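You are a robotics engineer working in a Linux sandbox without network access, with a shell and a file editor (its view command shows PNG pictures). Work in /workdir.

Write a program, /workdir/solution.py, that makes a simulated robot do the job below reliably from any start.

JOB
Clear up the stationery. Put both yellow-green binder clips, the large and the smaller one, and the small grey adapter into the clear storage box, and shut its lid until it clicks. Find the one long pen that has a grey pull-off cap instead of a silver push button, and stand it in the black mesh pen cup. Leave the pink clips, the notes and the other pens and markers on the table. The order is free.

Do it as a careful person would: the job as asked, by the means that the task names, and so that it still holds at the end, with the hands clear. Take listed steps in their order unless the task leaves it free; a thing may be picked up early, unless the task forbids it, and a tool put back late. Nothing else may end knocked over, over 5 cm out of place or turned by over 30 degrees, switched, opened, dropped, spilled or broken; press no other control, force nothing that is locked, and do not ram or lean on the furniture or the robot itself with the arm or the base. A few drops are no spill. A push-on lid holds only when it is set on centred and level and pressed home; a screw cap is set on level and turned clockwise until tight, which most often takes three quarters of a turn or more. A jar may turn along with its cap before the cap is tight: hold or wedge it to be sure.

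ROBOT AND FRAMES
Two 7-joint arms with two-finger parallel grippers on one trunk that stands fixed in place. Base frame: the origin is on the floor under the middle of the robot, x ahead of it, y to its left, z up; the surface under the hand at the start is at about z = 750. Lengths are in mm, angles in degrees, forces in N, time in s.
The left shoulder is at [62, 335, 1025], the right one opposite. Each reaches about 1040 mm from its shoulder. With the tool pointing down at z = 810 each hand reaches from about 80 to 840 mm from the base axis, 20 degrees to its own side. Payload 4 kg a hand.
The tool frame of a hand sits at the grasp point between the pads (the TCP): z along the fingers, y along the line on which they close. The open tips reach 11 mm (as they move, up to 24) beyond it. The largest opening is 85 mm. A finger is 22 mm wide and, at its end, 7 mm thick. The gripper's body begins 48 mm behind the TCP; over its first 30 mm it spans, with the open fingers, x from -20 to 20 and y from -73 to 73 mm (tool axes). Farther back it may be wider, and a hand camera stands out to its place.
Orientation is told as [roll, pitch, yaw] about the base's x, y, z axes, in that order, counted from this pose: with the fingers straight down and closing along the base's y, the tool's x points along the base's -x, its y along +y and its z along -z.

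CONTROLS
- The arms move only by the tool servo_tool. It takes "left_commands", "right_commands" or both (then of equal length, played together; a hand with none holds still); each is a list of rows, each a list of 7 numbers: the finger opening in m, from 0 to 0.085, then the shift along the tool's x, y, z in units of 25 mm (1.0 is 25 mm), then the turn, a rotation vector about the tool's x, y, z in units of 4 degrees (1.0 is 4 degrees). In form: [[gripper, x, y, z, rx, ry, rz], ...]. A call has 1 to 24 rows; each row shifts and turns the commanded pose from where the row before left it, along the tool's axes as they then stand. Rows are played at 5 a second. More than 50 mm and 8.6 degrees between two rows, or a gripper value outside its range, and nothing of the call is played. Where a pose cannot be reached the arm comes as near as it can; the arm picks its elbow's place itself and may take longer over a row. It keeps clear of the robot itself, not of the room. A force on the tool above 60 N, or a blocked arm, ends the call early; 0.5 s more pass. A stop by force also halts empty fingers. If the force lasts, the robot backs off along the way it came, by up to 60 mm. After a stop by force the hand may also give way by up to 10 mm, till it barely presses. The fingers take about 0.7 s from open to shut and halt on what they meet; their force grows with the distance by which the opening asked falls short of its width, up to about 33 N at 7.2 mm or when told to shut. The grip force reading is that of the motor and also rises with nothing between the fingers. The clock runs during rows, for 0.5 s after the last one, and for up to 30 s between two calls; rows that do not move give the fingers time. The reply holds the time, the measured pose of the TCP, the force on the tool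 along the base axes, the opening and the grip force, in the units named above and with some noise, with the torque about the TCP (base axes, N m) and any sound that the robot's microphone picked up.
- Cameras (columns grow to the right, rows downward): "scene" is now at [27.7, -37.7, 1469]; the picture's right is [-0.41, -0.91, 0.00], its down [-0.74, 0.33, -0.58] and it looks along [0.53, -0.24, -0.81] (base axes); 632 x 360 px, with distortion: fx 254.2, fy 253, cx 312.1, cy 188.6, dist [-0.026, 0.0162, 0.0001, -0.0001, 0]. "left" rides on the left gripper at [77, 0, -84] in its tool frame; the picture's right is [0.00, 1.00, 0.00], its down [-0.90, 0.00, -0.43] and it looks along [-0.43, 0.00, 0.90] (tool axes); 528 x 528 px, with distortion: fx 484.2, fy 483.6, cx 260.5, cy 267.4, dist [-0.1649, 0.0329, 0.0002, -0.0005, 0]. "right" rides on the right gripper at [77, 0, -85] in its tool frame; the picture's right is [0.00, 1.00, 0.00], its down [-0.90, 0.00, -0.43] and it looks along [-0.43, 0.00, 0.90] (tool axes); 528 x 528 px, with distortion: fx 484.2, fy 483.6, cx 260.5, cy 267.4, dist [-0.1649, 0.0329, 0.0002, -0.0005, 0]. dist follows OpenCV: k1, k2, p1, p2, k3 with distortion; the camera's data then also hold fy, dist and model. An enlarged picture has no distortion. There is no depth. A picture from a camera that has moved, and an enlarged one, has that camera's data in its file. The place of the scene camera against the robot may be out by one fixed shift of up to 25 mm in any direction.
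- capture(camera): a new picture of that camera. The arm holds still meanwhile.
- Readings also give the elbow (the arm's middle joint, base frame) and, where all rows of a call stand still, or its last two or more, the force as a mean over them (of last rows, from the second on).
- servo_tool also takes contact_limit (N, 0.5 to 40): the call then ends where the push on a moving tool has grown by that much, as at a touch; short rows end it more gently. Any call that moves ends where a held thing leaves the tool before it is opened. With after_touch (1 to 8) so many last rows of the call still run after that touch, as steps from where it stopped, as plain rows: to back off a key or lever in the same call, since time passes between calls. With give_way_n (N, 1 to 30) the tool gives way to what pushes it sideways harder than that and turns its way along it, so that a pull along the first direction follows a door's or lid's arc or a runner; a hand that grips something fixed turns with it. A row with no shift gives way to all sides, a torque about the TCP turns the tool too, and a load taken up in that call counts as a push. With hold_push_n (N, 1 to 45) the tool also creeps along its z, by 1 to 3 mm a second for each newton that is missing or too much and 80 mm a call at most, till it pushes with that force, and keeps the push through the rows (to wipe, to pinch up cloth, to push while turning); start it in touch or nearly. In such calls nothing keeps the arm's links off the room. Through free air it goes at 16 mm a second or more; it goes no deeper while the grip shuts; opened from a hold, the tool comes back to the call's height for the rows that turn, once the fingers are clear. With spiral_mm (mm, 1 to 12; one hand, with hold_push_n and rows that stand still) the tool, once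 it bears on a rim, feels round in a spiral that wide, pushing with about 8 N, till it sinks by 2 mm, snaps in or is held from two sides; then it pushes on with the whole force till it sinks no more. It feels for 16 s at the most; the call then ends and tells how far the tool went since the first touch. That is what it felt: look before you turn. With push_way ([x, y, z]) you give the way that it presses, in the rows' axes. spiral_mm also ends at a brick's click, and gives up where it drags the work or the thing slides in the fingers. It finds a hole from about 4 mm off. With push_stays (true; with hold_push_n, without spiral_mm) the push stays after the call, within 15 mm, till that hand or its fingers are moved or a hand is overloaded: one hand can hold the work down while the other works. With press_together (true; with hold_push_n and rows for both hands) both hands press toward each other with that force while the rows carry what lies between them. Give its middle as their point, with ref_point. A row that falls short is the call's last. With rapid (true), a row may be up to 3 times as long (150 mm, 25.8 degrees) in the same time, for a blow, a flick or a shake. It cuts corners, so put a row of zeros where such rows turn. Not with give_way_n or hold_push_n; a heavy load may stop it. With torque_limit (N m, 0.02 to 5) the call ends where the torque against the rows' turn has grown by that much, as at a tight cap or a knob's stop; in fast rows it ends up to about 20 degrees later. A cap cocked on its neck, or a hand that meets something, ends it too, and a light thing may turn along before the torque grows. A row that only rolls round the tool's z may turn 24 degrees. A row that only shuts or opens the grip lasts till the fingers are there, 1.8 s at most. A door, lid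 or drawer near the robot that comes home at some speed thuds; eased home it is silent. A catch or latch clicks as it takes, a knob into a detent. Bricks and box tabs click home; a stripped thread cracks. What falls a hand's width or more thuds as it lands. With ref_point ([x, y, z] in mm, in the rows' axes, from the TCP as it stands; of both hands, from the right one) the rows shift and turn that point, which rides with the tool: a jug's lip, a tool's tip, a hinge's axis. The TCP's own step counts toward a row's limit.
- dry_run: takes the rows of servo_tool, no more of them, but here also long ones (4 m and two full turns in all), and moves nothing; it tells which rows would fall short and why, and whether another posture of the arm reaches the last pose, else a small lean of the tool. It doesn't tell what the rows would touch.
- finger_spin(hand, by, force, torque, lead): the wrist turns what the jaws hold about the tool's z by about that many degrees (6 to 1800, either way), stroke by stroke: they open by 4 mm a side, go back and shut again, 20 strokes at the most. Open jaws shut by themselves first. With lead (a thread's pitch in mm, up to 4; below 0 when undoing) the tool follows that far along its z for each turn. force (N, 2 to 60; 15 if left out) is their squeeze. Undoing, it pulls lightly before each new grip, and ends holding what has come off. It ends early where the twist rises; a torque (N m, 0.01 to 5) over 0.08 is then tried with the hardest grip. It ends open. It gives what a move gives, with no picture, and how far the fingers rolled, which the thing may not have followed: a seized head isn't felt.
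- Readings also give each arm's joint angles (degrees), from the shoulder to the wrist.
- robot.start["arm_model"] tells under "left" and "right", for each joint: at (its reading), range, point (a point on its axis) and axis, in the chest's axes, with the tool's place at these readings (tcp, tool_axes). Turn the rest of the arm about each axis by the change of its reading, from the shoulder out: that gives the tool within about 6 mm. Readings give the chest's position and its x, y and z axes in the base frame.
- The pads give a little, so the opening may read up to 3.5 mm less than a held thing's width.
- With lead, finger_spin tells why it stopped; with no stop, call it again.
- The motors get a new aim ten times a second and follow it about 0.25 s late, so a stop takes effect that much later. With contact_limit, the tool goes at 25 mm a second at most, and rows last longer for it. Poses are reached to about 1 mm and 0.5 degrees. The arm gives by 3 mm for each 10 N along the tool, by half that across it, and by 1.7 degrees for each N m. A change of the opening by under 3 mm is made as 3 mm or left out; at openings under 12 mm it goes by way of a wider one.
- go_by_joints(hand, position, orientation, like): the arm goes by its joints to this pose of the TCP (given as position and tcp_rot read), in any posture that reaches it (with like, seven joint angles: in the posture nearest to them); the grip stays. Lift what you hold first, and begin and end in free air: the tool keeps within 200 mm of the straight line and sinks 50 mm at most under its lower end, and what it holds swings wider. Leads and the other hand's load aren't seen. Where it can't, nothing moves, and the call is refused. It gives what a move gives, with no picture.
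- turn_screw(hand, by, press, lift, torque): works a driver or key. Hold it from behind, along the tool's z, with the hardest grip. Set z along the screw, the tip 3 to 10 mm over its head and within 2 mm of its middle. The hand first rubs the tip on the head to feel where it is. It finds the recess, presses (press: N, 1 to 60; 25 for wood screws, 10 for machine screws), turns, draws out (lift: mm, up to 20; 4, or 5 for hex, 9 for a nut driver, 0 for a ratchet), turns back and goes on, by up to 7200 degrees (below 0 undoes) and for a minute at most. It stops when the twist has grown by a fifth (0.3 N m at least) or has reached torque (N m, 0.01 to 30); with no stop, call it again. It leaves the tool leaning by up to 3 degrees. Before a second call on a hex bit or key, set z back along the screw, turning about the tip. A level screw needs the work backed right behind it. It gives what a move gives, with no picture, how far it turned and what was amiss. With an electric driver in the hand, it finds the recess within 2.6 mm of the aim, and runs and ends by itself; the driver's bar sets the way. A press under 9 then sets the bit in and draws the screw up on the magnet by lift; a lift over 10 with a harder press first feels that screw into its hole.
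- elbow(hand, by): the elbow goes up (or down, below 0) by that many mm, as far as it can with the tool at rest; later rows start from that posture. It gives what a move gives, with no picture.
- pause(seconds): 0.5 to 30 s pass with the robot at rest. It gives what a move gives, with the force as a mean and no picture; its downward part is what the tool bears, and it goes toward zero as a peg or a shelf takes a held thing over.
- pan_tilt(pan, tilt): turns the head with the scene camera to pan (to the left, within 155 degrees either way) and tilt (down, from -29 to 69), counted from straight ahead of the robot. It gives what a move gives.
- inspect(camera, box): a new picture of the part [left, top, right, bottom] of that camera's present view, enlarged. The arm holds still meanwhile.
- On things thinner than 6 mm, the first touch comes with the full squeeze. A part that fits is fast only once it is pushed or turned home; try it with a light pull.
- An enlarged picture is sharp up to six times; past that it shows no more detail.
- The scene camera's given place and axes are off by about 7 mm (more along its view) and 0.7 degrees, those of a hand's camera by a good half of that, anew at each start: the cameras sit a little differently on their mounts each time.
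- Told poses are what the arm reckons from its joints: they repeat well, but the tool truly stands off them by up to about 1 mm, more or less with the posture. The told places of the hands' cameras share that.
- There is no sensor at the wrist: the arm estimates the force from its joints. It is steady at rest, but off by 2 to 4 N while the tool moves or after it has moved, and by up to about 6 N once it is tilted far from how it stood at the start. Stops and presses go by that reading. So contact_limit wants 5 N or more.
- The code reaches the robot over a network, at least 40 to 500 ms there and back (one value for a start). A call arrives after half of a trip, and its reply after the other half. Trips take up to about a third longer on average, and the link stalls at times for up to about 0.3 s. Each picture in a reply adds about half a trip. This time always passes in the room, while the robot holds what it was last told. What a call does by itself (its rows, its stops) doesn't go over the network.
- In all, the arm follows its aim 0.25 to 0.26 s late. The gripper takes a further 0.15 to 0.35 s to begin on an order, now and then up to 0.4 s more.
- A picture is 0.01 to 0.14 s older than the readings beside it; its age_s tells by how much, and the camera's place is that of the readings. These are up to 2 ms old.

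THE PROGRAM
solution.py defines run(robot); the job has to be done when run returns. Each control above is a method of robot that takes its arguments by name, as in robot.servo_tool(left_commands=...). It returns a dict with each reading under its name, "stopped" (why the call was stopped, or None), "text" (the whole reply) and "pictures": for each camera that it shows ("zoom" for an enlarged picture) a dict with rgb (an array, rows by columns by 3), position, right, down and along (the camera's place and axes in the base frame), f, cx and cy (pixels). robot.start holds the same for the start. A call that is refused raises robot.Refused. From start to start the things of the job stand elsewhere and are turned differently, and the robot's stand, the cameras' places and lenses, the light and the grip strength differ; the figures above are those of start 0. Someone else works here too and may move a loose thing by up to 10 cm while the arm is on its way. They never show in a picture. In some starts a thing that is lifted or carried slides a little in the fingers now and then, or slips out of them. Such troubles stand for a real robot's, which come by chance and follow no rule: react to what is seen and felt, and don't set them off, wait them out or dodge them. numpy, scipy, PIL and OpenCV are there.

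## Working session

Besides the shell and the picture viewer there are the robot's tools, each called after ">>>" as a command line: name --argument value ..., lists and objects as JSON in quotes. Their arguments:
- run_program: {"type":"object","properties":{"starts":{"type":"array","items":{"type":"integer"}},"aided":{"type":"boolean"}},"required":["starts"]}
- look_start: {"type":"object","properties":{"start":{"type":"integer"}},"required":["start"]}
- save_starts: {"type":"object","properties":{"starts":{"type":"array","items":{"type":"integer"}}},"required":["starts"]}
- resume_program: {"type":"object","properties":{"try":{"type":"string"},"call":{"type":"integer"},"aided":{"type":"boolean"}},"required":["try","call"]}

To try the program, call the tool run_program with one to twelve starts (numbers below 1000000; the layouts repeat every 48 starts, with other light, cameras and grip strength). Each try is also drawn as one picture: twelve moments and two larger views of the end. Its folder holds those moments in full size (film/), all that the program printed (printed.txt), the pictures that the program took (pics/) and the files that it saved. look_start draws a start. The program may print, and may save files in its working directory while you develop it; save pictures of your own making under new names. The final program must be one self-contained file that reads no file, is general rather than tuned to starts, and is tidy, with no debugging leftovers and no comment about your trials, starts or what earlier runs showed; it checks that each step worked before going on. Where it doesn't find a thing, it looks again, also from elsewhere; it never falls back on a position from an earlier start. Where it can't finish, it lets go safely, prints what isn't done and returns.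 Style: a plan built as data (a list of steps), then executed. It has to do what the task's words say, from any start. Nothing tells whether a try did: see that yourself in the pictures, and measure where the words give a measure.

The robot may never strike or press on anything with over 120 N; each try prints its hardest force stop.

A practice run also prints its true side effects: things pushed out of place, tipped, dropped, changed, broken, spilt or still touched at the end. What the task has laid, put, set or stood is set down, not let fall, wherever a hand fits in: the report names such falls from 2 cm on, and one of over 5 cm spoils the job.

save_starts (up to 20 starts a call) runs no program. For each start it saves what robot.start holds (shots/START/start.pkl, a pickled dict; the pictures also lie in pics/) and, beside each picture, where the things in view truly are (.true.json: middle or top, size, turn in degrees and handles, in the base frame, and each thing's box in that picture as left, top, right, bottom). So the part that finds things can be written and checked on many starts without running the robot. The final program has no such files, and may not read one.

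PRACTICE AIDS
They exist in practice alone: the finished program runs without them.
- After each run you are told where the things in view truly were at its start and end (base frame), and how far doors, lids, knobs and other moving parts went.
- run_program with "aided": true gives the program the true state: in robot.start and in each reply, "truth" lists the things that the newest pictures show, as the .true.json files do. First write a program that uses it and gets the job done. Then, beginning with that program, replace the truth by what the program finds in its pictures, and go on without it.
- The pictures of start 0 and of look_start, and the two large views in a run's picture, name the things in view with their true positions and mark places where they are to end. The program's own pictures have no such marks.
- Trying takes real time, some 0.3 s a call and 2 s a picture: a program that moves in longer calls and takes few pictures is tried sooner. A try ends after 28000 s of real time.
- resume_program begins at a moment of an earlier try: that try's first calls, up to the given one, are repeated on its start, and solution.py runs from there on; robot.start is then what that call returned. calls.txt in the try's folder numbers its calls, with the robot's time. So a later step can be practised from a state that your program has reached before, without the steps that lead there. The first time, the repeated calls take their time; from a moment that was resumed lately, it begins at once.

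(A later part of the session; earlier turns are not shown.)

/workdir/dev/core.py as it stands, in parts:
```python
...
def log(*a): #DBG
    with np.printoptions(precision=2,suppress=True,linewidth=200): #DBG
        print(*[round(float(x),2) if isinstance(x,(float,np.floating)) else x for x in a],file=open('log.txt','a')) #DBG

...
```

>>> run_program --starts '[9,22]' --aided true

```text
start 9: the program ran to its end; ended at 307 s after 175 calls; force stops 0; side effects: none; picture: runs/010_start9/film.png
truly, at the start (base frame, mm): large binder clip middle [730.0, -9.0, 754.0], turned -115.0 degrees; storage box middle [621.0, -130.0, 798.0], turned 0.0 degrees; medium binder clip middle [484.0, 48.0, 753.0], turned 122.0 degrees; adapter middle [653.0, -292.0, 756.0], turned -19.0 degrees; storage box lid middle [766.0, -130.0, 827.0], turned to 182.3 degrees (shut 0.0, open 182.0); capped pen middle [470.0, -235.0, 755.0], turned 0.0 degrees; pen cup middle [547.0, 328.0, 799.0], turned -69.0 degrees; upper medium green clip handle middle [471.0, 68.0, 754.0], turned to -0.0 degrees (shut 0.0, open 163.0); medium green clip jaw middle [483.0, 49.0, 756.0], turned to -0.0 degrees (shut 0.0, open 36.0); lower medium green clip handle middle [471.0, 68.0, 751.0], turned to -0.0 degrees (shut 0.0, open 163.0); black pen button middle [622.0, 78.0, 756.0], slid to -0.0 (shut 0.0, open 7.0); memo note middle [657.0, 93.0, 750.0], its own corners [[638.0, 43.0, 750.0], [708.0, 74.0, 750.0], [677.0, 143.0, 750.0], [607.0, 113.0, 750.0]], 100% lying open; memo note middle [646.0, 195.0, 750.0], its own corners [[678.0, 152.0, 750.0], [690.0, 227.0, 750.0], [614.0, 239.0, 750.0], [603.0, 164.0, 750.0]], 100% lying open; gel pen middle [688.0, 108.0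, 755.0], turned 113.0 degrees; medium pink clip jaw middle [704.0, 135.0, 756.0], turned to -0.0 degrees (shut 0.0, open 36.0); small pink clip jaw middle [654.0, 246.0, 755.0], turned to -0.0 degrees (shut 0.0, open 36.0)
truly, at the end (base frame, mm): large binder clip middle [613.0, -112.0, 758.0], turned -136.0 degrees; storage box middle [621.0, -133.0, 798.0], turned -1.0 degrees; medium binder clip middle [615.0, -161.0, 756.0], turned 149.0 degrees; adapter middle [654.0, -157.0, 759.0], turned -91.0 degrees; storage box lid middle [618.0, -133.0, 855.0], turned to -0.0 degrees (shut 0.0, open 182.0); capped pen middle [544.0, 322.0, 819.0], turned -110.0 degrees; pen cup middle [547.0, 328.0, 799.0], turned -69.0 degrees; pen cap middle [543.0, 321.0, 875.0], turned -110.0 degrees; phone middle [640.0, -432.0, 754.0], turned 84.0 degrees
truly, parts that move: storage box lid turns from 0 (shut) to 182 (open) degrees: 182.3 at the start, -0 to 182.3 on the way, -0 at the end; upper medium green clip handle turns from 0 (shut) to 163 (open) degrees: -0 at the start, -0 to -0 on the way, -0 at the end; medium green clip jaw turns from 0 (shut) to 36 (open) degrees: -0 at the start, -0 to -0 on the way, -0 at the end; lower medium green clip handle turns from 0 (shut) to 163 (open) degrees: -0 at the start, -0 to -0 on the way, -0 at the end; black pen button slides from 0 (shut) to 7 (open) mm: -0 at the start, -0 to -0 on the way, -0 at the end; medium pink clip jaw turns from 0 (shut) to 36 (open) degrees: -0 at the start, -0 to -0 on the way, -0 at the end; small pink clip jaw turns from 0 (shut) to 36 (open) degrees: -0 at the start, -0 to -0 on the way, -0 at the end; upper large green clip handle turns from 0 (shut) to 162 (open) degrees: -0 at the start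, -0 to -0 on the way, -0 at the end
Done.

start 22: the program ran to its end; ended at 327 s after 166 calls; force stops 0; side effects: storage box was pushed out of place; picture: runs/010_start22/film.png
truly, at the start (base frame, mm): large binder clip middle [732.0, 21.0, 754.0], turned -138.0 degrees; storage box middle [829.0, -188.0, 798.0], turned 4.0 degrees; medium binder clip middle [365.0, 76.0, 753.0], turned 37.0 degrees; adapter middle [358.0, -75.0, 756.0], turned 135.0 degrees; storage box lid middle [974.0, -178.0, 827.0], turned to 182.3 degrees (shut 0.0, open 182.0); capped pen middle [470.0, -235.0, 755.0], turned 0.0 degrees; pen cup middle [551.0, 299.0, 799.0], turned 2.0 degrees; medium green clip jaw middle [365.0, 77.0, 756.0], turned to -0.0 degrees (shut 0.0, open 36.0); upper medium green clip handle middle [383.0, 90.0, 754.0], turned to -0.0 degrees (shut 0.0, open 163.0); lower medium green clip handle middle [383.0, 90.0, 751.0], turned to -0.0 degrees (shut 0.0, open 163.0)
truly, at the end (base frame, mm): storage box middle [806.0, -242.0, 798.0], turned 13.0 degrees; storage box lid middle [804.0, -242.0, 855.0], turned to -0.0 degrees (shut 0.0, open 182.0); capped pen middle [548.0, 299.0, 819.0], turned -24.0 degrees; pen cup middle [551.0, 299.0, 799.0], turned 2.0 degrees; pen cap middle [549.0, 299.0, 875.0], turned -24.0 degrees; phone middle [640.0, -432.0, 754.0], turned 84.0 degrees
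truly, parts that move: storage box lid turns from 0 (shut) to 182 (open) degrees: 182.3 at the start, -0 to 182.3 on the way, -0 at the end; medium green clip jaw turns from 0 (shut) to 36 (open) degrees: -0 at the start, -0 to -0 on the way, -0 at the end; upper medium green clip handle turns from 0 (shut) to 163 (open) degrees: -0 at the start, -0 to -0 on the way, -0 at the end; lower medium green clip handle turns from 0 (shut) to 163 (open) degrees: -0 at the start, -0 to -0 on the way, -0 at the end; upper large green clip handle turns from 0 (shut) to 162 (open) degrees: -0 at the start, -0 to -0 on the way, -0 at the end; large green clip jaw turns from 0 (shut) to 36 (open) degrees: -0 at the start, -0 to -0 on the way, -0 at the end; lower large green clip handle turns from 0 (shut) to 162 (open) degrees: -0 at the start, -0 to -0 on the way, -0 at the end; black pen button slides from 0 (shut) to 7 (open) mm: -0 at the start, -0 to -0 on the way, -0 at the end
swing the lid over: the lid still stands open by 182 degrees
Done.
```

```bash
cd /workdir; cat > dev/lg.sh <<'E'
#!/bin/bash
# lg.sh run [from-pattern] [to-pattern]
sed -e 's/np.float64//g; s/array//g; s/  */ /g' /workdir/runs/$1/log.txt | sed -n "/${2:-.}/,/${3:-NEVER}/p" | cut -c1-${W:-210}
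E
chmod +x dev/lg.sh; dev/lg.sh 010_start9 "other yellow" "put the adapter"; dev/lg.sh 010_start9 "swing the lid" "stand the";  echo; dev/lg.sh 010_start22 "swing the lid" "stand the"; ls runs/010_start22/pics | grep png | tr '\n' ' '
```

```text
== STEP put the other yellow-green clip into the box 63.0
see yellow-green clip [(([480.44, 44.94]), 117, 6.5, (0.9)), (([722.55, -10.56]), 249, 9, (0.81))]
see yellow-green clip [(([727.25, -7.64]), 243, 9, (0.91))]
approach left [727.25 -1.62 784.92] [-90. 37.5 -90. ] cost 18.75 open 0.0 t 4.7
STOP clock: 85.1
left_position: [727.5, -2.0, 784.6]
left_tcp_rot: [-0.1, 37.6, 90.0]
left_force: [0.3, -3.2, 2.7]
left_ft_torque: [0.62, -0.02, 0.19]
left_width: 0.0
left_gripper_force: 34.7
left_joint angles: [8.7, 71.4, -10.5, 44.1, -31.2, 60.4, 93.2]
left_elbow: [455.0, 275.0, 1160.0]
right_position: [379.4, -429.2, 1099.7]
right_tcp_rot: [0.2, 0.1, -120.3]
right_force: [0.6, 0.3, -2.1]
right_ft_torque: [0.15, -0.03, -0.02]
right_width: 85.1
right_gripper_force: 0.0
right_joint angles: [11.4, 2.4, 30.6, 94.5, -1.3, 83.3, 79.1]
right_elbow: [81.0, -332.0, 1445.0]
left joints allow a turn about the tool's z of: [90.0, -280.0]
chest position: [-0.0, 0.0, 1024.8]
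chest axes: [[1.0, 0.0, 0.0], [0.0, 1.0, 0.0], [0.0, 0.0, 1.0]]
head pan, tilt: [0.0, 51.9]
stopped in row 11 (left hand): the force on the tool changed by as much as was asked; the commanded pose now lies on the row's line, as far along as the tool got
drag [ 0.25 -0.38 -0.32] [0.3, -3.2, 2.7] [-15.53 57.96 0. ]
 TRUTH large binder clip [ 715. 47. 754. -105. 4.]
see yellow-green clip [(([714.17, 47.73]), 255, 9, (0.93))]
approach left [716.81 49.1 777.11] [-105. 6. -15.] cost 51.88 open 48.0 t 93.3
see yellow-green clip [(([715.75, 48.42]), 255, 9, (0.89))]
corrected [1.58 0.69] 0.0
lowered None [-0.08 0.61 -0.21] [2.7, -1.8, -0.4] w 48.1
grip 32.6 of 32 43.3 [2.8, -1.7, -0.4]
 TRUTH large binder clip [ 609. -87. 909. -136. 2.] in tool [ 8.91 0.14 22.16] model [ 2. 4.49 21.76]
box match 0.96 share 0.85 [ 619.54 -128.78 -0.16 0. ]
approach left [619.76 -99.83 783.2 ] [-135.01 9. -79.99] cost 22.2 open 43.6 t 113.1
lowered None [-0.56 0.13 -1.1 ] [1.2, -1.6, -0.3] w 32.6
 TRUTH large binder clip [ 614. -109. 758. -135. 0.]
in box yellow-green clip [(([ 612.35, -107.08]), 225, 9, (0.96)), (([ 614.94, -156.45]), 150, 6.5, (0.94))]
== STEP put the adapter into the box 130.9
== STEP swing the lid over 179.6
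box match 2.29 share 0.92 [ 616.33 -127.64 -0.2 0. ]
box Box(xy=([ 616.33, -127.64]), yaw=(-0.20017214039927467), lid=182.0, rise=(0.0))
lid swing [120. -92. 18.5] spin 0.0 [((62.0), (-80.0)), ((72.0), (-80.0)), ((61.999999999999986), (-90.00000000000001)), ((50.00000000000001), (-100.0)), ((37.99999999999999), (-110.0))] cost 29.79
lid swing [98. 92. 18.5] spin 0.0 [((62.0), (70.00000000000001)), ((72.0), (80.00000000000001)), ((61.999999999999986), (90.0)), ((61.999999999999986), (90.0)), ((38.00000000000003), (110.0))] cost 36.51
approach left [803.05 -18.71 793.43] [-80. 62. -80.] cost 29.79 open 0.0 t 140.2
swung None [0.7, -1.8, 0.2]
 TRUTH large binder clip [ 613. -112. 758. -136. 0.]
 TRUTH storage box [ 620. -133. 798. -1. 0.]
 TRUTH medium binder clip [ 614. -161. 756. 149. 3.]
 TRUTH adapter [ 654. -157. 759. -91. 0.]
 TRUTH storage box lid [ 618. -133. 859. 2.8 0. ]
box match 1.16 share 0.51 [ 614.64 -126.41 -1.22 0. ]
lid angle 162 share 0.21
box Box(xy=([ 614.64, -126.41]), yaw=(-1.2223824559875425), lid=0.0, rise=(0.0))
== STEP press the lid shut 231.2
approach right [ 556.16 -125.16 901.74] [60.62 0. 0. ] cost 0.03 open 0.0 t 193.5
HEARD click 246.2
STOP clock: 246.2
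left_position: [381.3, 429.1, 1101.1]
left_tcp_rot: [0.0, -0.1, 119.7]
left_force: [-0.1, 0.8, -1.2]
left_ft_torque: [-0.05, -0.07, 0.14]
left_width: 85.1
left_gripper_force: 0.1
left_joint angles: [25.3, 2.9, 45.6, 94.2, -2.0, 83.8, 80.7]
left_elbow: [86.0, 325.9, 1445.1]
right_position: [557.3, -125.0, 883.4]
right_tcp_rot: [0.2, 0.1, -119.6]
right_force: [0.5, 0.0, 1.1]
right_ft_torque: [0.15, 0.12, -0.13]
right_width: 0.0
right_gripper_force: 33.8
right_joint angles: [38.0, 40.8, 27.6, 81.8, -19.9, 62.1, 53.5]
right_elbow: [282.0, -164.0, 1341.0]
right joints allow a turn about the tool's z of: [260.0, -180.0]
chest position: [-0.0, 0.0, 1024.8]
chest axes: [[1.0, 0.0, 0.0], [0.0, 1.0, 0.0], [0.0, 0.0, 1.0]]
head pan, tilt: [0.0, 51.9]
heard: click
stopped in row 21 (right hand): the force on the tool changed by as much as was asked; the commanded pose now lies on the row's line, as far along as the tool got
press [0.5, 0.0, 1.1] -0.38 True
press [-2.0, 0.4, 3.7] -0.48 True
press [-2.5, 1.0, 6.9] -0.5 True
press [-3.5, 0.7, 10.2] -0.6 True
press [-4.5, 0.3, 13.6] -0.62 True
press [-5.5, 0.0, 16.9] -0.72 True
== STEP stand the capped pen in the cup 252.4

== STEP swing the lid over 158.5
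box match 2.12 share 0.89 [ 824.41 -190.61 4.32 0. ]
box Box(xy=([ 824.41, -190.61]), yaw=(4.31930760635143), lid=182.0, rise=(0.0))
lid swing [ 45. -100. 18.5] spin -45.0 [((72.0), (-50.0)), ((82.0), (-50.00000000000001)), ((82.0), (-50.00000000000001)), ((72.0), (-59.99999999999999)), ((72.0), (-59.99999999999999))] cost 80.92
approach left [919.19 -67.48 805.75] [-95. 72. -50.] cost 80.92 open 0.0 t 4.9
swung None [-1.2, -0.6, 1.4]
 TRUTH large binder clip [ 842. -316. 757. -164. 4.]
 TRUTH storage box [ 807. -231. 798. 14. 0.]
 TRUTH adapter [ 787. -330. 759. -62. 0.]
 TRUTH storage box lid [ 947. -195. 827. 182.3 0. ]
camera left [-3.71 2.11 8.61] 0.91
box match 2.00 share 0.56 [ 805.53 -228.11 14.15 0. ]
lid angle 178 share 0.84
box Box(xy=([ 805.53, -228.11]), yaw=(14.147966356731018), lid=182.0, rise=(0.0))
TROUBLE swing the lid over the lid still stands open by 182 degrees
 TRUTH medium binder clip [ 808. -304. 756. 19. 3.]
box match 2.08 share 0.79 [ 806.02 -229.11 14.11 0. ]
box Box(xy=([ 806.02, -229.11]), yaw=(14.107570904585543), lid=182.0, rise=(0.0))
lid swing [ 80. -100. 18.5] spin -45.0 [((72.0), (-50.0)), ((72.0), (-50.0)), ((72.0), (-50.0)), ((62.0), (-59.99999999999999)), ((50.00000000000001), (-70.00000000000001))] cost 55.36
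approach left [914.74 -80.82 804.66] [-95. 72. -50.] cost 55.36 open 0.0 t 204.7
swung None [-1.4, 0.2, 0.6]
 TRUTH large binder clip [ 838. -328. 757. -165. 4.]
 TRUTH storage box [ 805. -242. 798. 13. 0.]
 TRUTH medium binder clip [ 806. -315. 756. 18. 3.]
 TRUTH adapter [ 783. -341. 759. -63. 0.]
 TRUTH storage box lid [ 804. -242. 859. 2.8 0. ]
box match 1.22 share 0.51 [ 802.27 -239.63 13.23 0. ]
lid angle 30 share 0.36
box Box(xy=([ 802.27, -239.63]), yaw=(13.226913359117361), lid=0.0, rise=(0.0))
== STEP press the lid shut 243.1
approach right [ 750.6 -247.35 902.96] [47.04 7.5 47.04] cost 8.25 open 0.0 t 167.7
HEARD click 260.5
STOP clock: 260.5
left_position: [378.7, 429.4, 1099.0]
left_tcp_rot: [-0.1, -0.1, 120.2]
left_force: [-0.4, 1.2, -2.3]
left_ft_torque: [-0.12, -0.02, 0.17]
left_width: 85.1
left_gripper_force: 0.1
left_joint angles: [-2.2, 2.6, 16.2, 94.2, -0.6, 83.3, 78.2]
left_elbow: [80.1, 336.0, 1444.9]
right_position: [751.0, -247.1, 884.6]
right_tcp_rot: [-0.1, 7.4, -132.7]
right_force: [-1.0, 0.1, 1.5]
right_ft_torque: [-0.01, -0.04, 0.27]
right_width: 0.0
right_gripper_force: 20.1
right_joint angles: [19.4, 62.6, 50.3, 43.5, -49.7, 83.1, 60.6]
right_elbow: [416.9, -213.0, 1213.9]
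right joints allow a turn about the tool's z of: [240.0, -120.0]
chest position: [-0.0, 0.1, 1024.8]
chest axes: [[1.0, 0.0, 0.0], [0.0, 1.0, 0.0], [0.0, 0.0, 1.0]]
head pan, tilt: [0.0, 52.1]
heard: click
stopped in row 21 (right hand): the force on the tool changed by as much as was asked; the commanded pose now lies on the row's line, as far along as the tool got
press [-1.0, 0.1, 1.5] -0.36 True
press [-1.6, 0.4, 3.4] -0.46 True
press [-2.5, 0.3, 5.6] -0.46 True
press [-3.1, 0.3, 8.2] -0.58 True
press [-3.8, 0.3, 10.7] -0.58 True
press [-4.9, 0.1, 13.1] -0.68 True
press [-5.6, 0.1, 15.5] -0.7 True
== STEP stand the capped pen in the cup 268.7
000_left.png 000_right.png 000_scene.png 008_scene.png 009_zoom.png 010_zoom.png 011_zoom.png 012_zoom.png 013_zoom.png 017_right.png 021_right.png 027_right.png 038_right.png 050_right.png 054_right.png 060_right.png 071_right.png 083_right.png 087_right.png 093_right.png 103_right.png 115_right.png 118_right.png 134_left.png 137_left.png 151_left.png 170_left.png 175_left.png 184_left.png 189_left.png 196_zoom.png 197_zoom.png 198_zoom.png 199_zoom.png 200_zoom.png 
```

```bash
cd /workdir && ls && wc -l src/*.py && cat dev/build.sh && cat src/a_base.py src/b_arm.py
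```

```text
dev
pics
runs
shots
solution.py
src
start0
viz
  130 src/a_base.py
  181 src/b_arm.py
  108 src/c_things.py
  343 src/d_vision.py
  267 src/e_plan.py
  505 src/f_job.py
 1534 total
#!/bin/bash
# build.sh [final]: joins the parts; "final" leaves the debug lines out
cd /workdir; cat src/[a-z]_*.py > dev/core.py
if [ "$1" = final ]; then grep -v '#DBG' dev/core.py | python -c "import sys;print(sys.stdin.read().rstrip().replace('\n\n\n\n','\n\n\n'))" > solution.py; else cp dev/core.py solution.py; fi
python -c "import ast;ast.parse(open('solution.py').read())"; python -m pyflakes solution.py 2>/dev/null
"""Clear up the stationery: two clips and the adapter into the box, lid shut, capped pen into the cup.

Lengths are in mm, angles in degrees, forces in N, all in the robot's base frame.
"""
from dataclasses import dataclass, field, replace
from itertools import product

import cv2
import numpy as np
from scipy import ndimage, optimize
from scipy.spatial.transform import Rotation

TABLE = 750.0
UP = np.array([0.0, 0.0, 1.0])


class Trouble(Exception):
    """A step did not work out; the message says what was seen or felt."""


# --------------------------------------------------------------------------- geometry

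def unit(angle):
    """The level direction at this angle from the base's x."""
    a = np.radians(angle)
    return np.stack([np.cos(a), np.sin(a), np.zeros_like(a)], -1)


def bearing(vector):
    vector = np.asarray(vector, float)
    return np.degrees(np.arctan2(vector[..., 1], vector[..., 0]))


def wrap(angle):
    return (angle + 180.0) % 360.0 - 180.0


def length(vector):
    return np.linalg.norm(vector, axis=-1)


def at_height(xy, z):
    return np.array([xy[0], xy[1], z], float)


def turn(rotvec):
    """Rotation matrices from rotation vectors in degrees."""
    return Rotation.from_rotvec(np.asarray(rotvec, float), degrees=True).as_matrix()


def about(axis, angle):
    """Rotation matrices about the x (0), y (1) or z (2) axis."""
    return turn(np.multiply.outer(angle, np.eye(3)[axis]))


def angle_between(a, b):
    return np.degrees(Rotation.from_matrix(a.T @ b).magnitude())


def aim(facing, tilt=0.0, heading=0.0):
    """Tool axes: fingers down, camera on the side `facing`, then the fingers tilted toward `heading`."""
    swing = turn(np.asarray(tilt, float)[..., None] * unit(np.asarray(heading) - 90.0))
    return swing @ about(2, facing) @ np.diag([1.0, -1.0, -1.0])


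def unaim(axes):
    """The facing, tilt and heading of these tool axes."""
    tilt, heading = np.degrees(np.arccos(np.clip(-axes[2, 2], -1, 1))), bearing(axes[:, 2])
    return bearing(turn(-tilt * unit(heading - 90.0)) @ axes[:, 0]), tilt, heading


def rounded_rectangle(u, v, half_u, half_v, corner):
    """Signed distance from the outline of a rectangle with round corners."""
    a, b = np.abs(u) - half_u + corner, np.abs(v) - half_v + corner
    return np.hypot(np.maximum(a, 0), np.maximum(b, 0)) + np.minimum(np.maximum(a, b), 0) - corner


def extruded(across, along):
    """Signed distance from a prism, given those from its outline and from its end faces."""
    return np.hypot(np.maximum(across, 0), np.maximum(along, 0)) + np.minimum(np.maximum(across, along), 0)


def grid(*choices):
    """Every combination of the choices, as one array for each of them."""
    return [part.ravel().astype(float) for part in np.meshgrid(*choices, indexing="ij")]


@dataclass
class Pose:
    """A point with its axes, or a whole batch of them."""
    point: np.ndarray
    axes: np.ndarray

    def __getitem__(self, index):
        return Pose(self.point[index], self.axes[index])

    def moved(self, shift):
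        return Pose(self.point + shift, self.axes)

    def backed(self, distance):
        return self.moved(-distance * self.axes[..., 2])

    def raised_to(self, z):
        return self.moved(np.maximum(z - self.point[..., 2:], 0) * UP)

    def place(self, local):
        local = np.asarray(local, float)
        if local.ndim == 1:
            return self.axes @ local + self.point
        return local @ np.swapaxes(self.axes, -1, -2) + self.point[..., None, :]

    def local(self, points):
        return (np.asarray(points, float) - self.point) @ self.axes


def between(a, b, step, step_angle):
    """Poses on the straight way from a to b, b included."""
    rotvec = Rotation.from_matrix(a.axes.T @ b.axes).as_rotvec(degrees=True)
    count = max(1, int(np.ceil(max(length(b.point - a.point) / step, length(rotvec) / step_angle))))
    return [Pose(a.point + (b.point - a.point) * t, a.axes @ turn(rotvec * t))
            for t in np.arange(1, count + 1) / count]


def sampled(way, step, step_angle):
    return [pose for a, b in zip(way, way[1:]) for pose in between(a, b, step, step_angle)]


def log(*a): #DBG
    with np.printoptions(precision=2,suppress=True,linewidth=200): #DBG
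        print(*[round(float(x),2) if isinstance(x,(float,np.floating)) else x for x in a],file=open('log.txt','a')) #DBG

# --------------------------------------------------------------------------- the arms

FULL_OPENING = 85.0
ROWS_PER_CALL = 24
CAMERA_PLACE, CAMERA_SIGHT = np.array([77.0, 0.0, -84.0]), np.array([-0.292, 0.0, 0.956])


def tip_reach(opening):
    """How far the finger tips stand beyond the TCP; they advance as they close."""
    return np.sqrt(57.5 ** 2 - (opening / 2 - 5.5) ** 2) - 33.0


def hand_balls(opening):
    """Balls (x, y, z, radius in tool axes) that cover the hand and the wrist."""
    tip, half = tip_reach(opening), opening / 2
    knee = np.array([np.interp(opening, [0, 32, 85], [56, 61, 66]), np.interp(opening, [0, 32, 85], [-65, -72, -90])])
    outer, inner = np.array([half + 25.5, tip - 46]), np.array([half + 7.5, tip - 39])
    finger = [(x, half + 3.5, tip - z, 3.5) for x in (-7.5, 0, 7.5) for z in (3.5, 9, 15, 22, 29)]
    finger += [(x, half + 9.5, tip - z, 4) for x in (-3.5, 3.5) for z in (11, 18, 25, 32)]
    finger += [(x, *(outer + (knee - outer) * t), 7.5) for x in (-7, 7) for t in np.linspace(0, 1, 6)]
    finger += [(x, *(inner + ([13, -82] - inner) * t), 8.5) for x in (-11, 11) for t in np.linspace(0, 1, 5)]
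    finger += [(0, *(knee + ([31, -88] - knee) * t), 9) for t in (0.35, 0.7)] + [(0, 22, -85, 20)]
    body = [(0, 0, -68, 20)] + [(*(27.5 * unit(a)[:2]), -114, 10.5) for a in range(0, 360, 30)]
    body += [(0, 0, z, 39) for z in (-142, -170, -200, -230)] + [(0, 0, -270, 48), (0, 0, -310, 62)]
    body += [(-49, y, z, 10) for y in (-9, 9) for z in (-92, -112)]
    body += [(82, 0, -101, 19), (52, 0, -118, 9)] + [(62, y, -157, 19) for y in (-34, -17, 0, 17, 34)]
    return np.array(finger + [(x, -y, z, r) for x, y, z, r in finger] + body, float)


def pad_corners(opening):
    return np.array([(x, side * (opening / 2 + y), tip_reach(opening))
                     for x in (-11, 11) for y in (0, 7) for side in (-1, 1)])


class Arm:
    """One arm: its commanded pose, what it can reach, and its moves."""

    def __init__(self, robot, side):
        self.robot, self.side = robot, side
        start = robot.start
        model = start["arm_model"][side]
        joints = np.array(model["point"]) @ np.array(start["chest axes"]) + start["chest position"]
        self.outward = np.sign(joints[0, 1])
        self.shoulder = joints[1]
        self.upper, self.fore = length(joints[3] - joints[1]), length(joints[5] - joints[3])
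        self.wrist = length(np.array(model["tcp"]) - model["point"][5])
        first = np.sign(model["axis"][0][2])
        self.signs = np.array([first, 1, -first, 1, -first, 1, -first])
        self.reply = start
        self.pose = self.measured()
        self.opening = FULL_OPENING
        self.load, self.parked = None, False
        self.way_out, self.heard = [], []
        self.camera_shift, self.camera_trust = np.zeros(3), 0.4

    def read(self, name):
        return self.reply[f"{self.side}_{name}"]

    def measured(self):
        axes = Rotation.from_euler("xyz", self.read("tcp_rot"), degrees=True).as_matrix() @ aim(180.0)
        return Pose(np.array(self.read("position"), float), axes)

    def posture(self, points, axes):
        """Joint angles with the elbow up, and how many mm or degrees they keep from the arm's limits."""
        wrist = points - self.wrist * axes[..., 2]
        ray = wrist - self.shoulder
        span, a, b = length(ray), self.upper, self.fore
        bend = np.arccos(np.clip((span ** 2 - a ** 2 - b ** 2) / (2 * a * b), -1, 1))
        lean = np.degrees(np.arccos(ray[..., 2] / span) - np.arctan2(b * np.sin(bend), a + b * np.cos(bend)))
        forearm = about(2, bearing(ray)) @ about(1, lean + np.degrees(bend))
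        rest = np.swapaxes(forearm, -1, -2) @ axes @ about(2, 180.0)
        flip = np.where(rest[..., 0, 2] < 0, -1.0, 1.0)
        fifth = np.degrees(np.arctan2(flip * rest[..., 1, 2], flip * rest[..., 0, 2]))
        sixth = flip * np.degrees(np.arccos(np.clip(rest[..., 2, 2], -1, 1)))
        last = np.degrees(np.arctan2(flip * rest[..., 2, 1], -flip * rest[..., 2, 0]))
        joints = np.stack([bearing(ray), lean, 0 * lean, np.degrees(bend), fifth, sixth, last], -1) * self.signs
        slack = np.min([a + b - 6 - span, span - 275, 113 - np.abs(sixth), 168 - np.abs(last),
                        length(wrist[..., :2]) - 170, wrist[..., 2] - TABLE - 120], axis=0)
        return joints, slack

    def balls(self):
        hand = hand_balls(self.load.width if self.load else self.opening)
        return np.vstack([hand, self.load.balls]) if self.load else hand

    def turn_to(self, axes):
        return np.degrees(np.arccos(np.clip(((axes * self.pose.axes).sum((-1, -2)) - 1) / 2, -1, 1)))

    def azimuth(self, point):
        return bearing(point - self.shoulder)

    def eased(self, pose):
        """The pose, with the tool tilted about the TCP just enough to bring the wrist within reach."""
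        for _ in range(45):
            ray = pose.backed(self.wrist).point - self.shoulder
            beyond = length(ray) - np.clip(length(ray), 300, self.upper + self.fore - 20)
            axis = np.cross(pose.axes[:, 2], ray)
            if beyond == 0 or length(axis) < 1:
                break
            pose = Pose(pose.point, turn(2 * np.sign(beyond) * axis / length(axis)) @ pose.axes)
        return pose

    def sweep(self, a, b):
        """Poses from a to b in a straight line, turning the way round that the last joint allows."""
        ends = []
        for pose in (a, b):
            facing, tilt, heading = unaim(pose.axes)
            ends.append(np.array([wrap(facing - self.azimuth(pose.point)), *(tilt * unit(heading)[:2])]))
        count = int(np.ceil(max(length(b.point - a.point) / 200, np.abs(ends[1] - ends[0]).max() / 50)))
        way = []
        for t in np.arange(1, count) / max(count, 1):
            point, now = a.point + (b.point - a.point) * t, ends[0] + (ends[1] - ends[0]) * t
            way.append(self.eased(Pose(point, aim(now[0] + self.azimuth(point), length(now[1:]), bearing(now[1:])))))
        return way + [b]

    def rows(self, poses, start):
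        rows = []
        for a, b in zip([start] + poses, poses):
            rotvec = Rotation.from_matrix(a.axes.T @ b.axes).as_rotvec(degrees=True)
            rows.append([float(v) for v in (self.opening / 1000, *a.local(b.point) / 25, *rotvec / 4)])
        return rows

    def can_follow(self, way):
        """Whether the robot itself finds that the arm can follow this way from its present posture."""
        try:
            reply = self.robot.dry_run(**{f"{self.side}_commands": self.rows(way[:ROWS_PER_CALL], self.pose)})
        except self.robot.Refused:
            return False
        return not any("fall short" in key for key in reply)

    def note(self, reply):
        self.reply = reply
        if reply.get("heard"):
            self.heard.append(str(reply["heard"]))
            log('HEARD',reply['heard'],reply['clock']) #DBG

    def follow(self, way, step=45.0, step_angle=8.0, **guards):
        """Servo along the way. Returns why the move ended early, or None."""
        poses = sampled([self.pose] + way, step, step_angle)
        for first in range(0, len(poses), ROWS_PER_CALL):
            part = poses[first:first + ROWS_PER_CALL]
            self.note(self.robot.servo_tool(**{f"{self.side}_commands": self.rows(part, self.pose)}, **guards))
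            self.pose, there = part[-1], self.measured()
            give = 5.0 + 0.45 * length(self.read("force"))
            short = length(there.point - self.pose.point) > give or angle_between(there.axes, self.pose.axes) > give / 2
            if self.reply["stopped"] or short:
                log('STOP',self.reply['text']) #DBG
                self.pose = there
                return self.reply["stopped"] or "the arm fell short"
        return None

    def lift_elbow(self):
        """Brings the elbow back up where it has drifted off the posture that the plans assume."""
        lean = self.posture(self.pose.point, self.pose.axes)[0][1]
        sunk = self.shoulder[2] + self.upper * np.cos(np.radians(lean)) - self.read("elbow")[2]
        if sunk > 45:
            log('elbow sunk',sunk,self.read('joint angles')) #DBG
            try:
                self.note(self.robot.elbow(hand=self.side, by=float(sunk - 10)))
            except self.robot.Refused:
                return
            log('  now',self.read('elbow'),self.read('joint angles'),self.measured().point-self.pose.point) #DBG
            self.pose = self.measured()

    def swing(self, pose):
        """Goes by the joints into the elbow-up posture at this pose. Returns whether it got there."""
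        angles = Rotation.from_matrix(pose.axes @ aim(180.0).T).as_euler("xyz", degrees=True)
        try:
            self.note(self.robot.go_by_joints(hand=self.side, position=pose.point.tolist(), orientation=angles.tolist(),
                                              like=self.posture(pose.point, pose.axes)[0].tolist()))
        except self.robot.Refused:
            return False
        self.pose = self.measured()
        return not self.reply["stopped"]

    def grip(self, opening):
        """Drives the fingers to this opening and returns the width that they stop at."""
        self.opening = float(opening)
        self.note(self.robot.servo_tool(**{f"{self.side}_commands": self.rows([self.pose] * 3, self.pose)}))
        return self.read("width")
```

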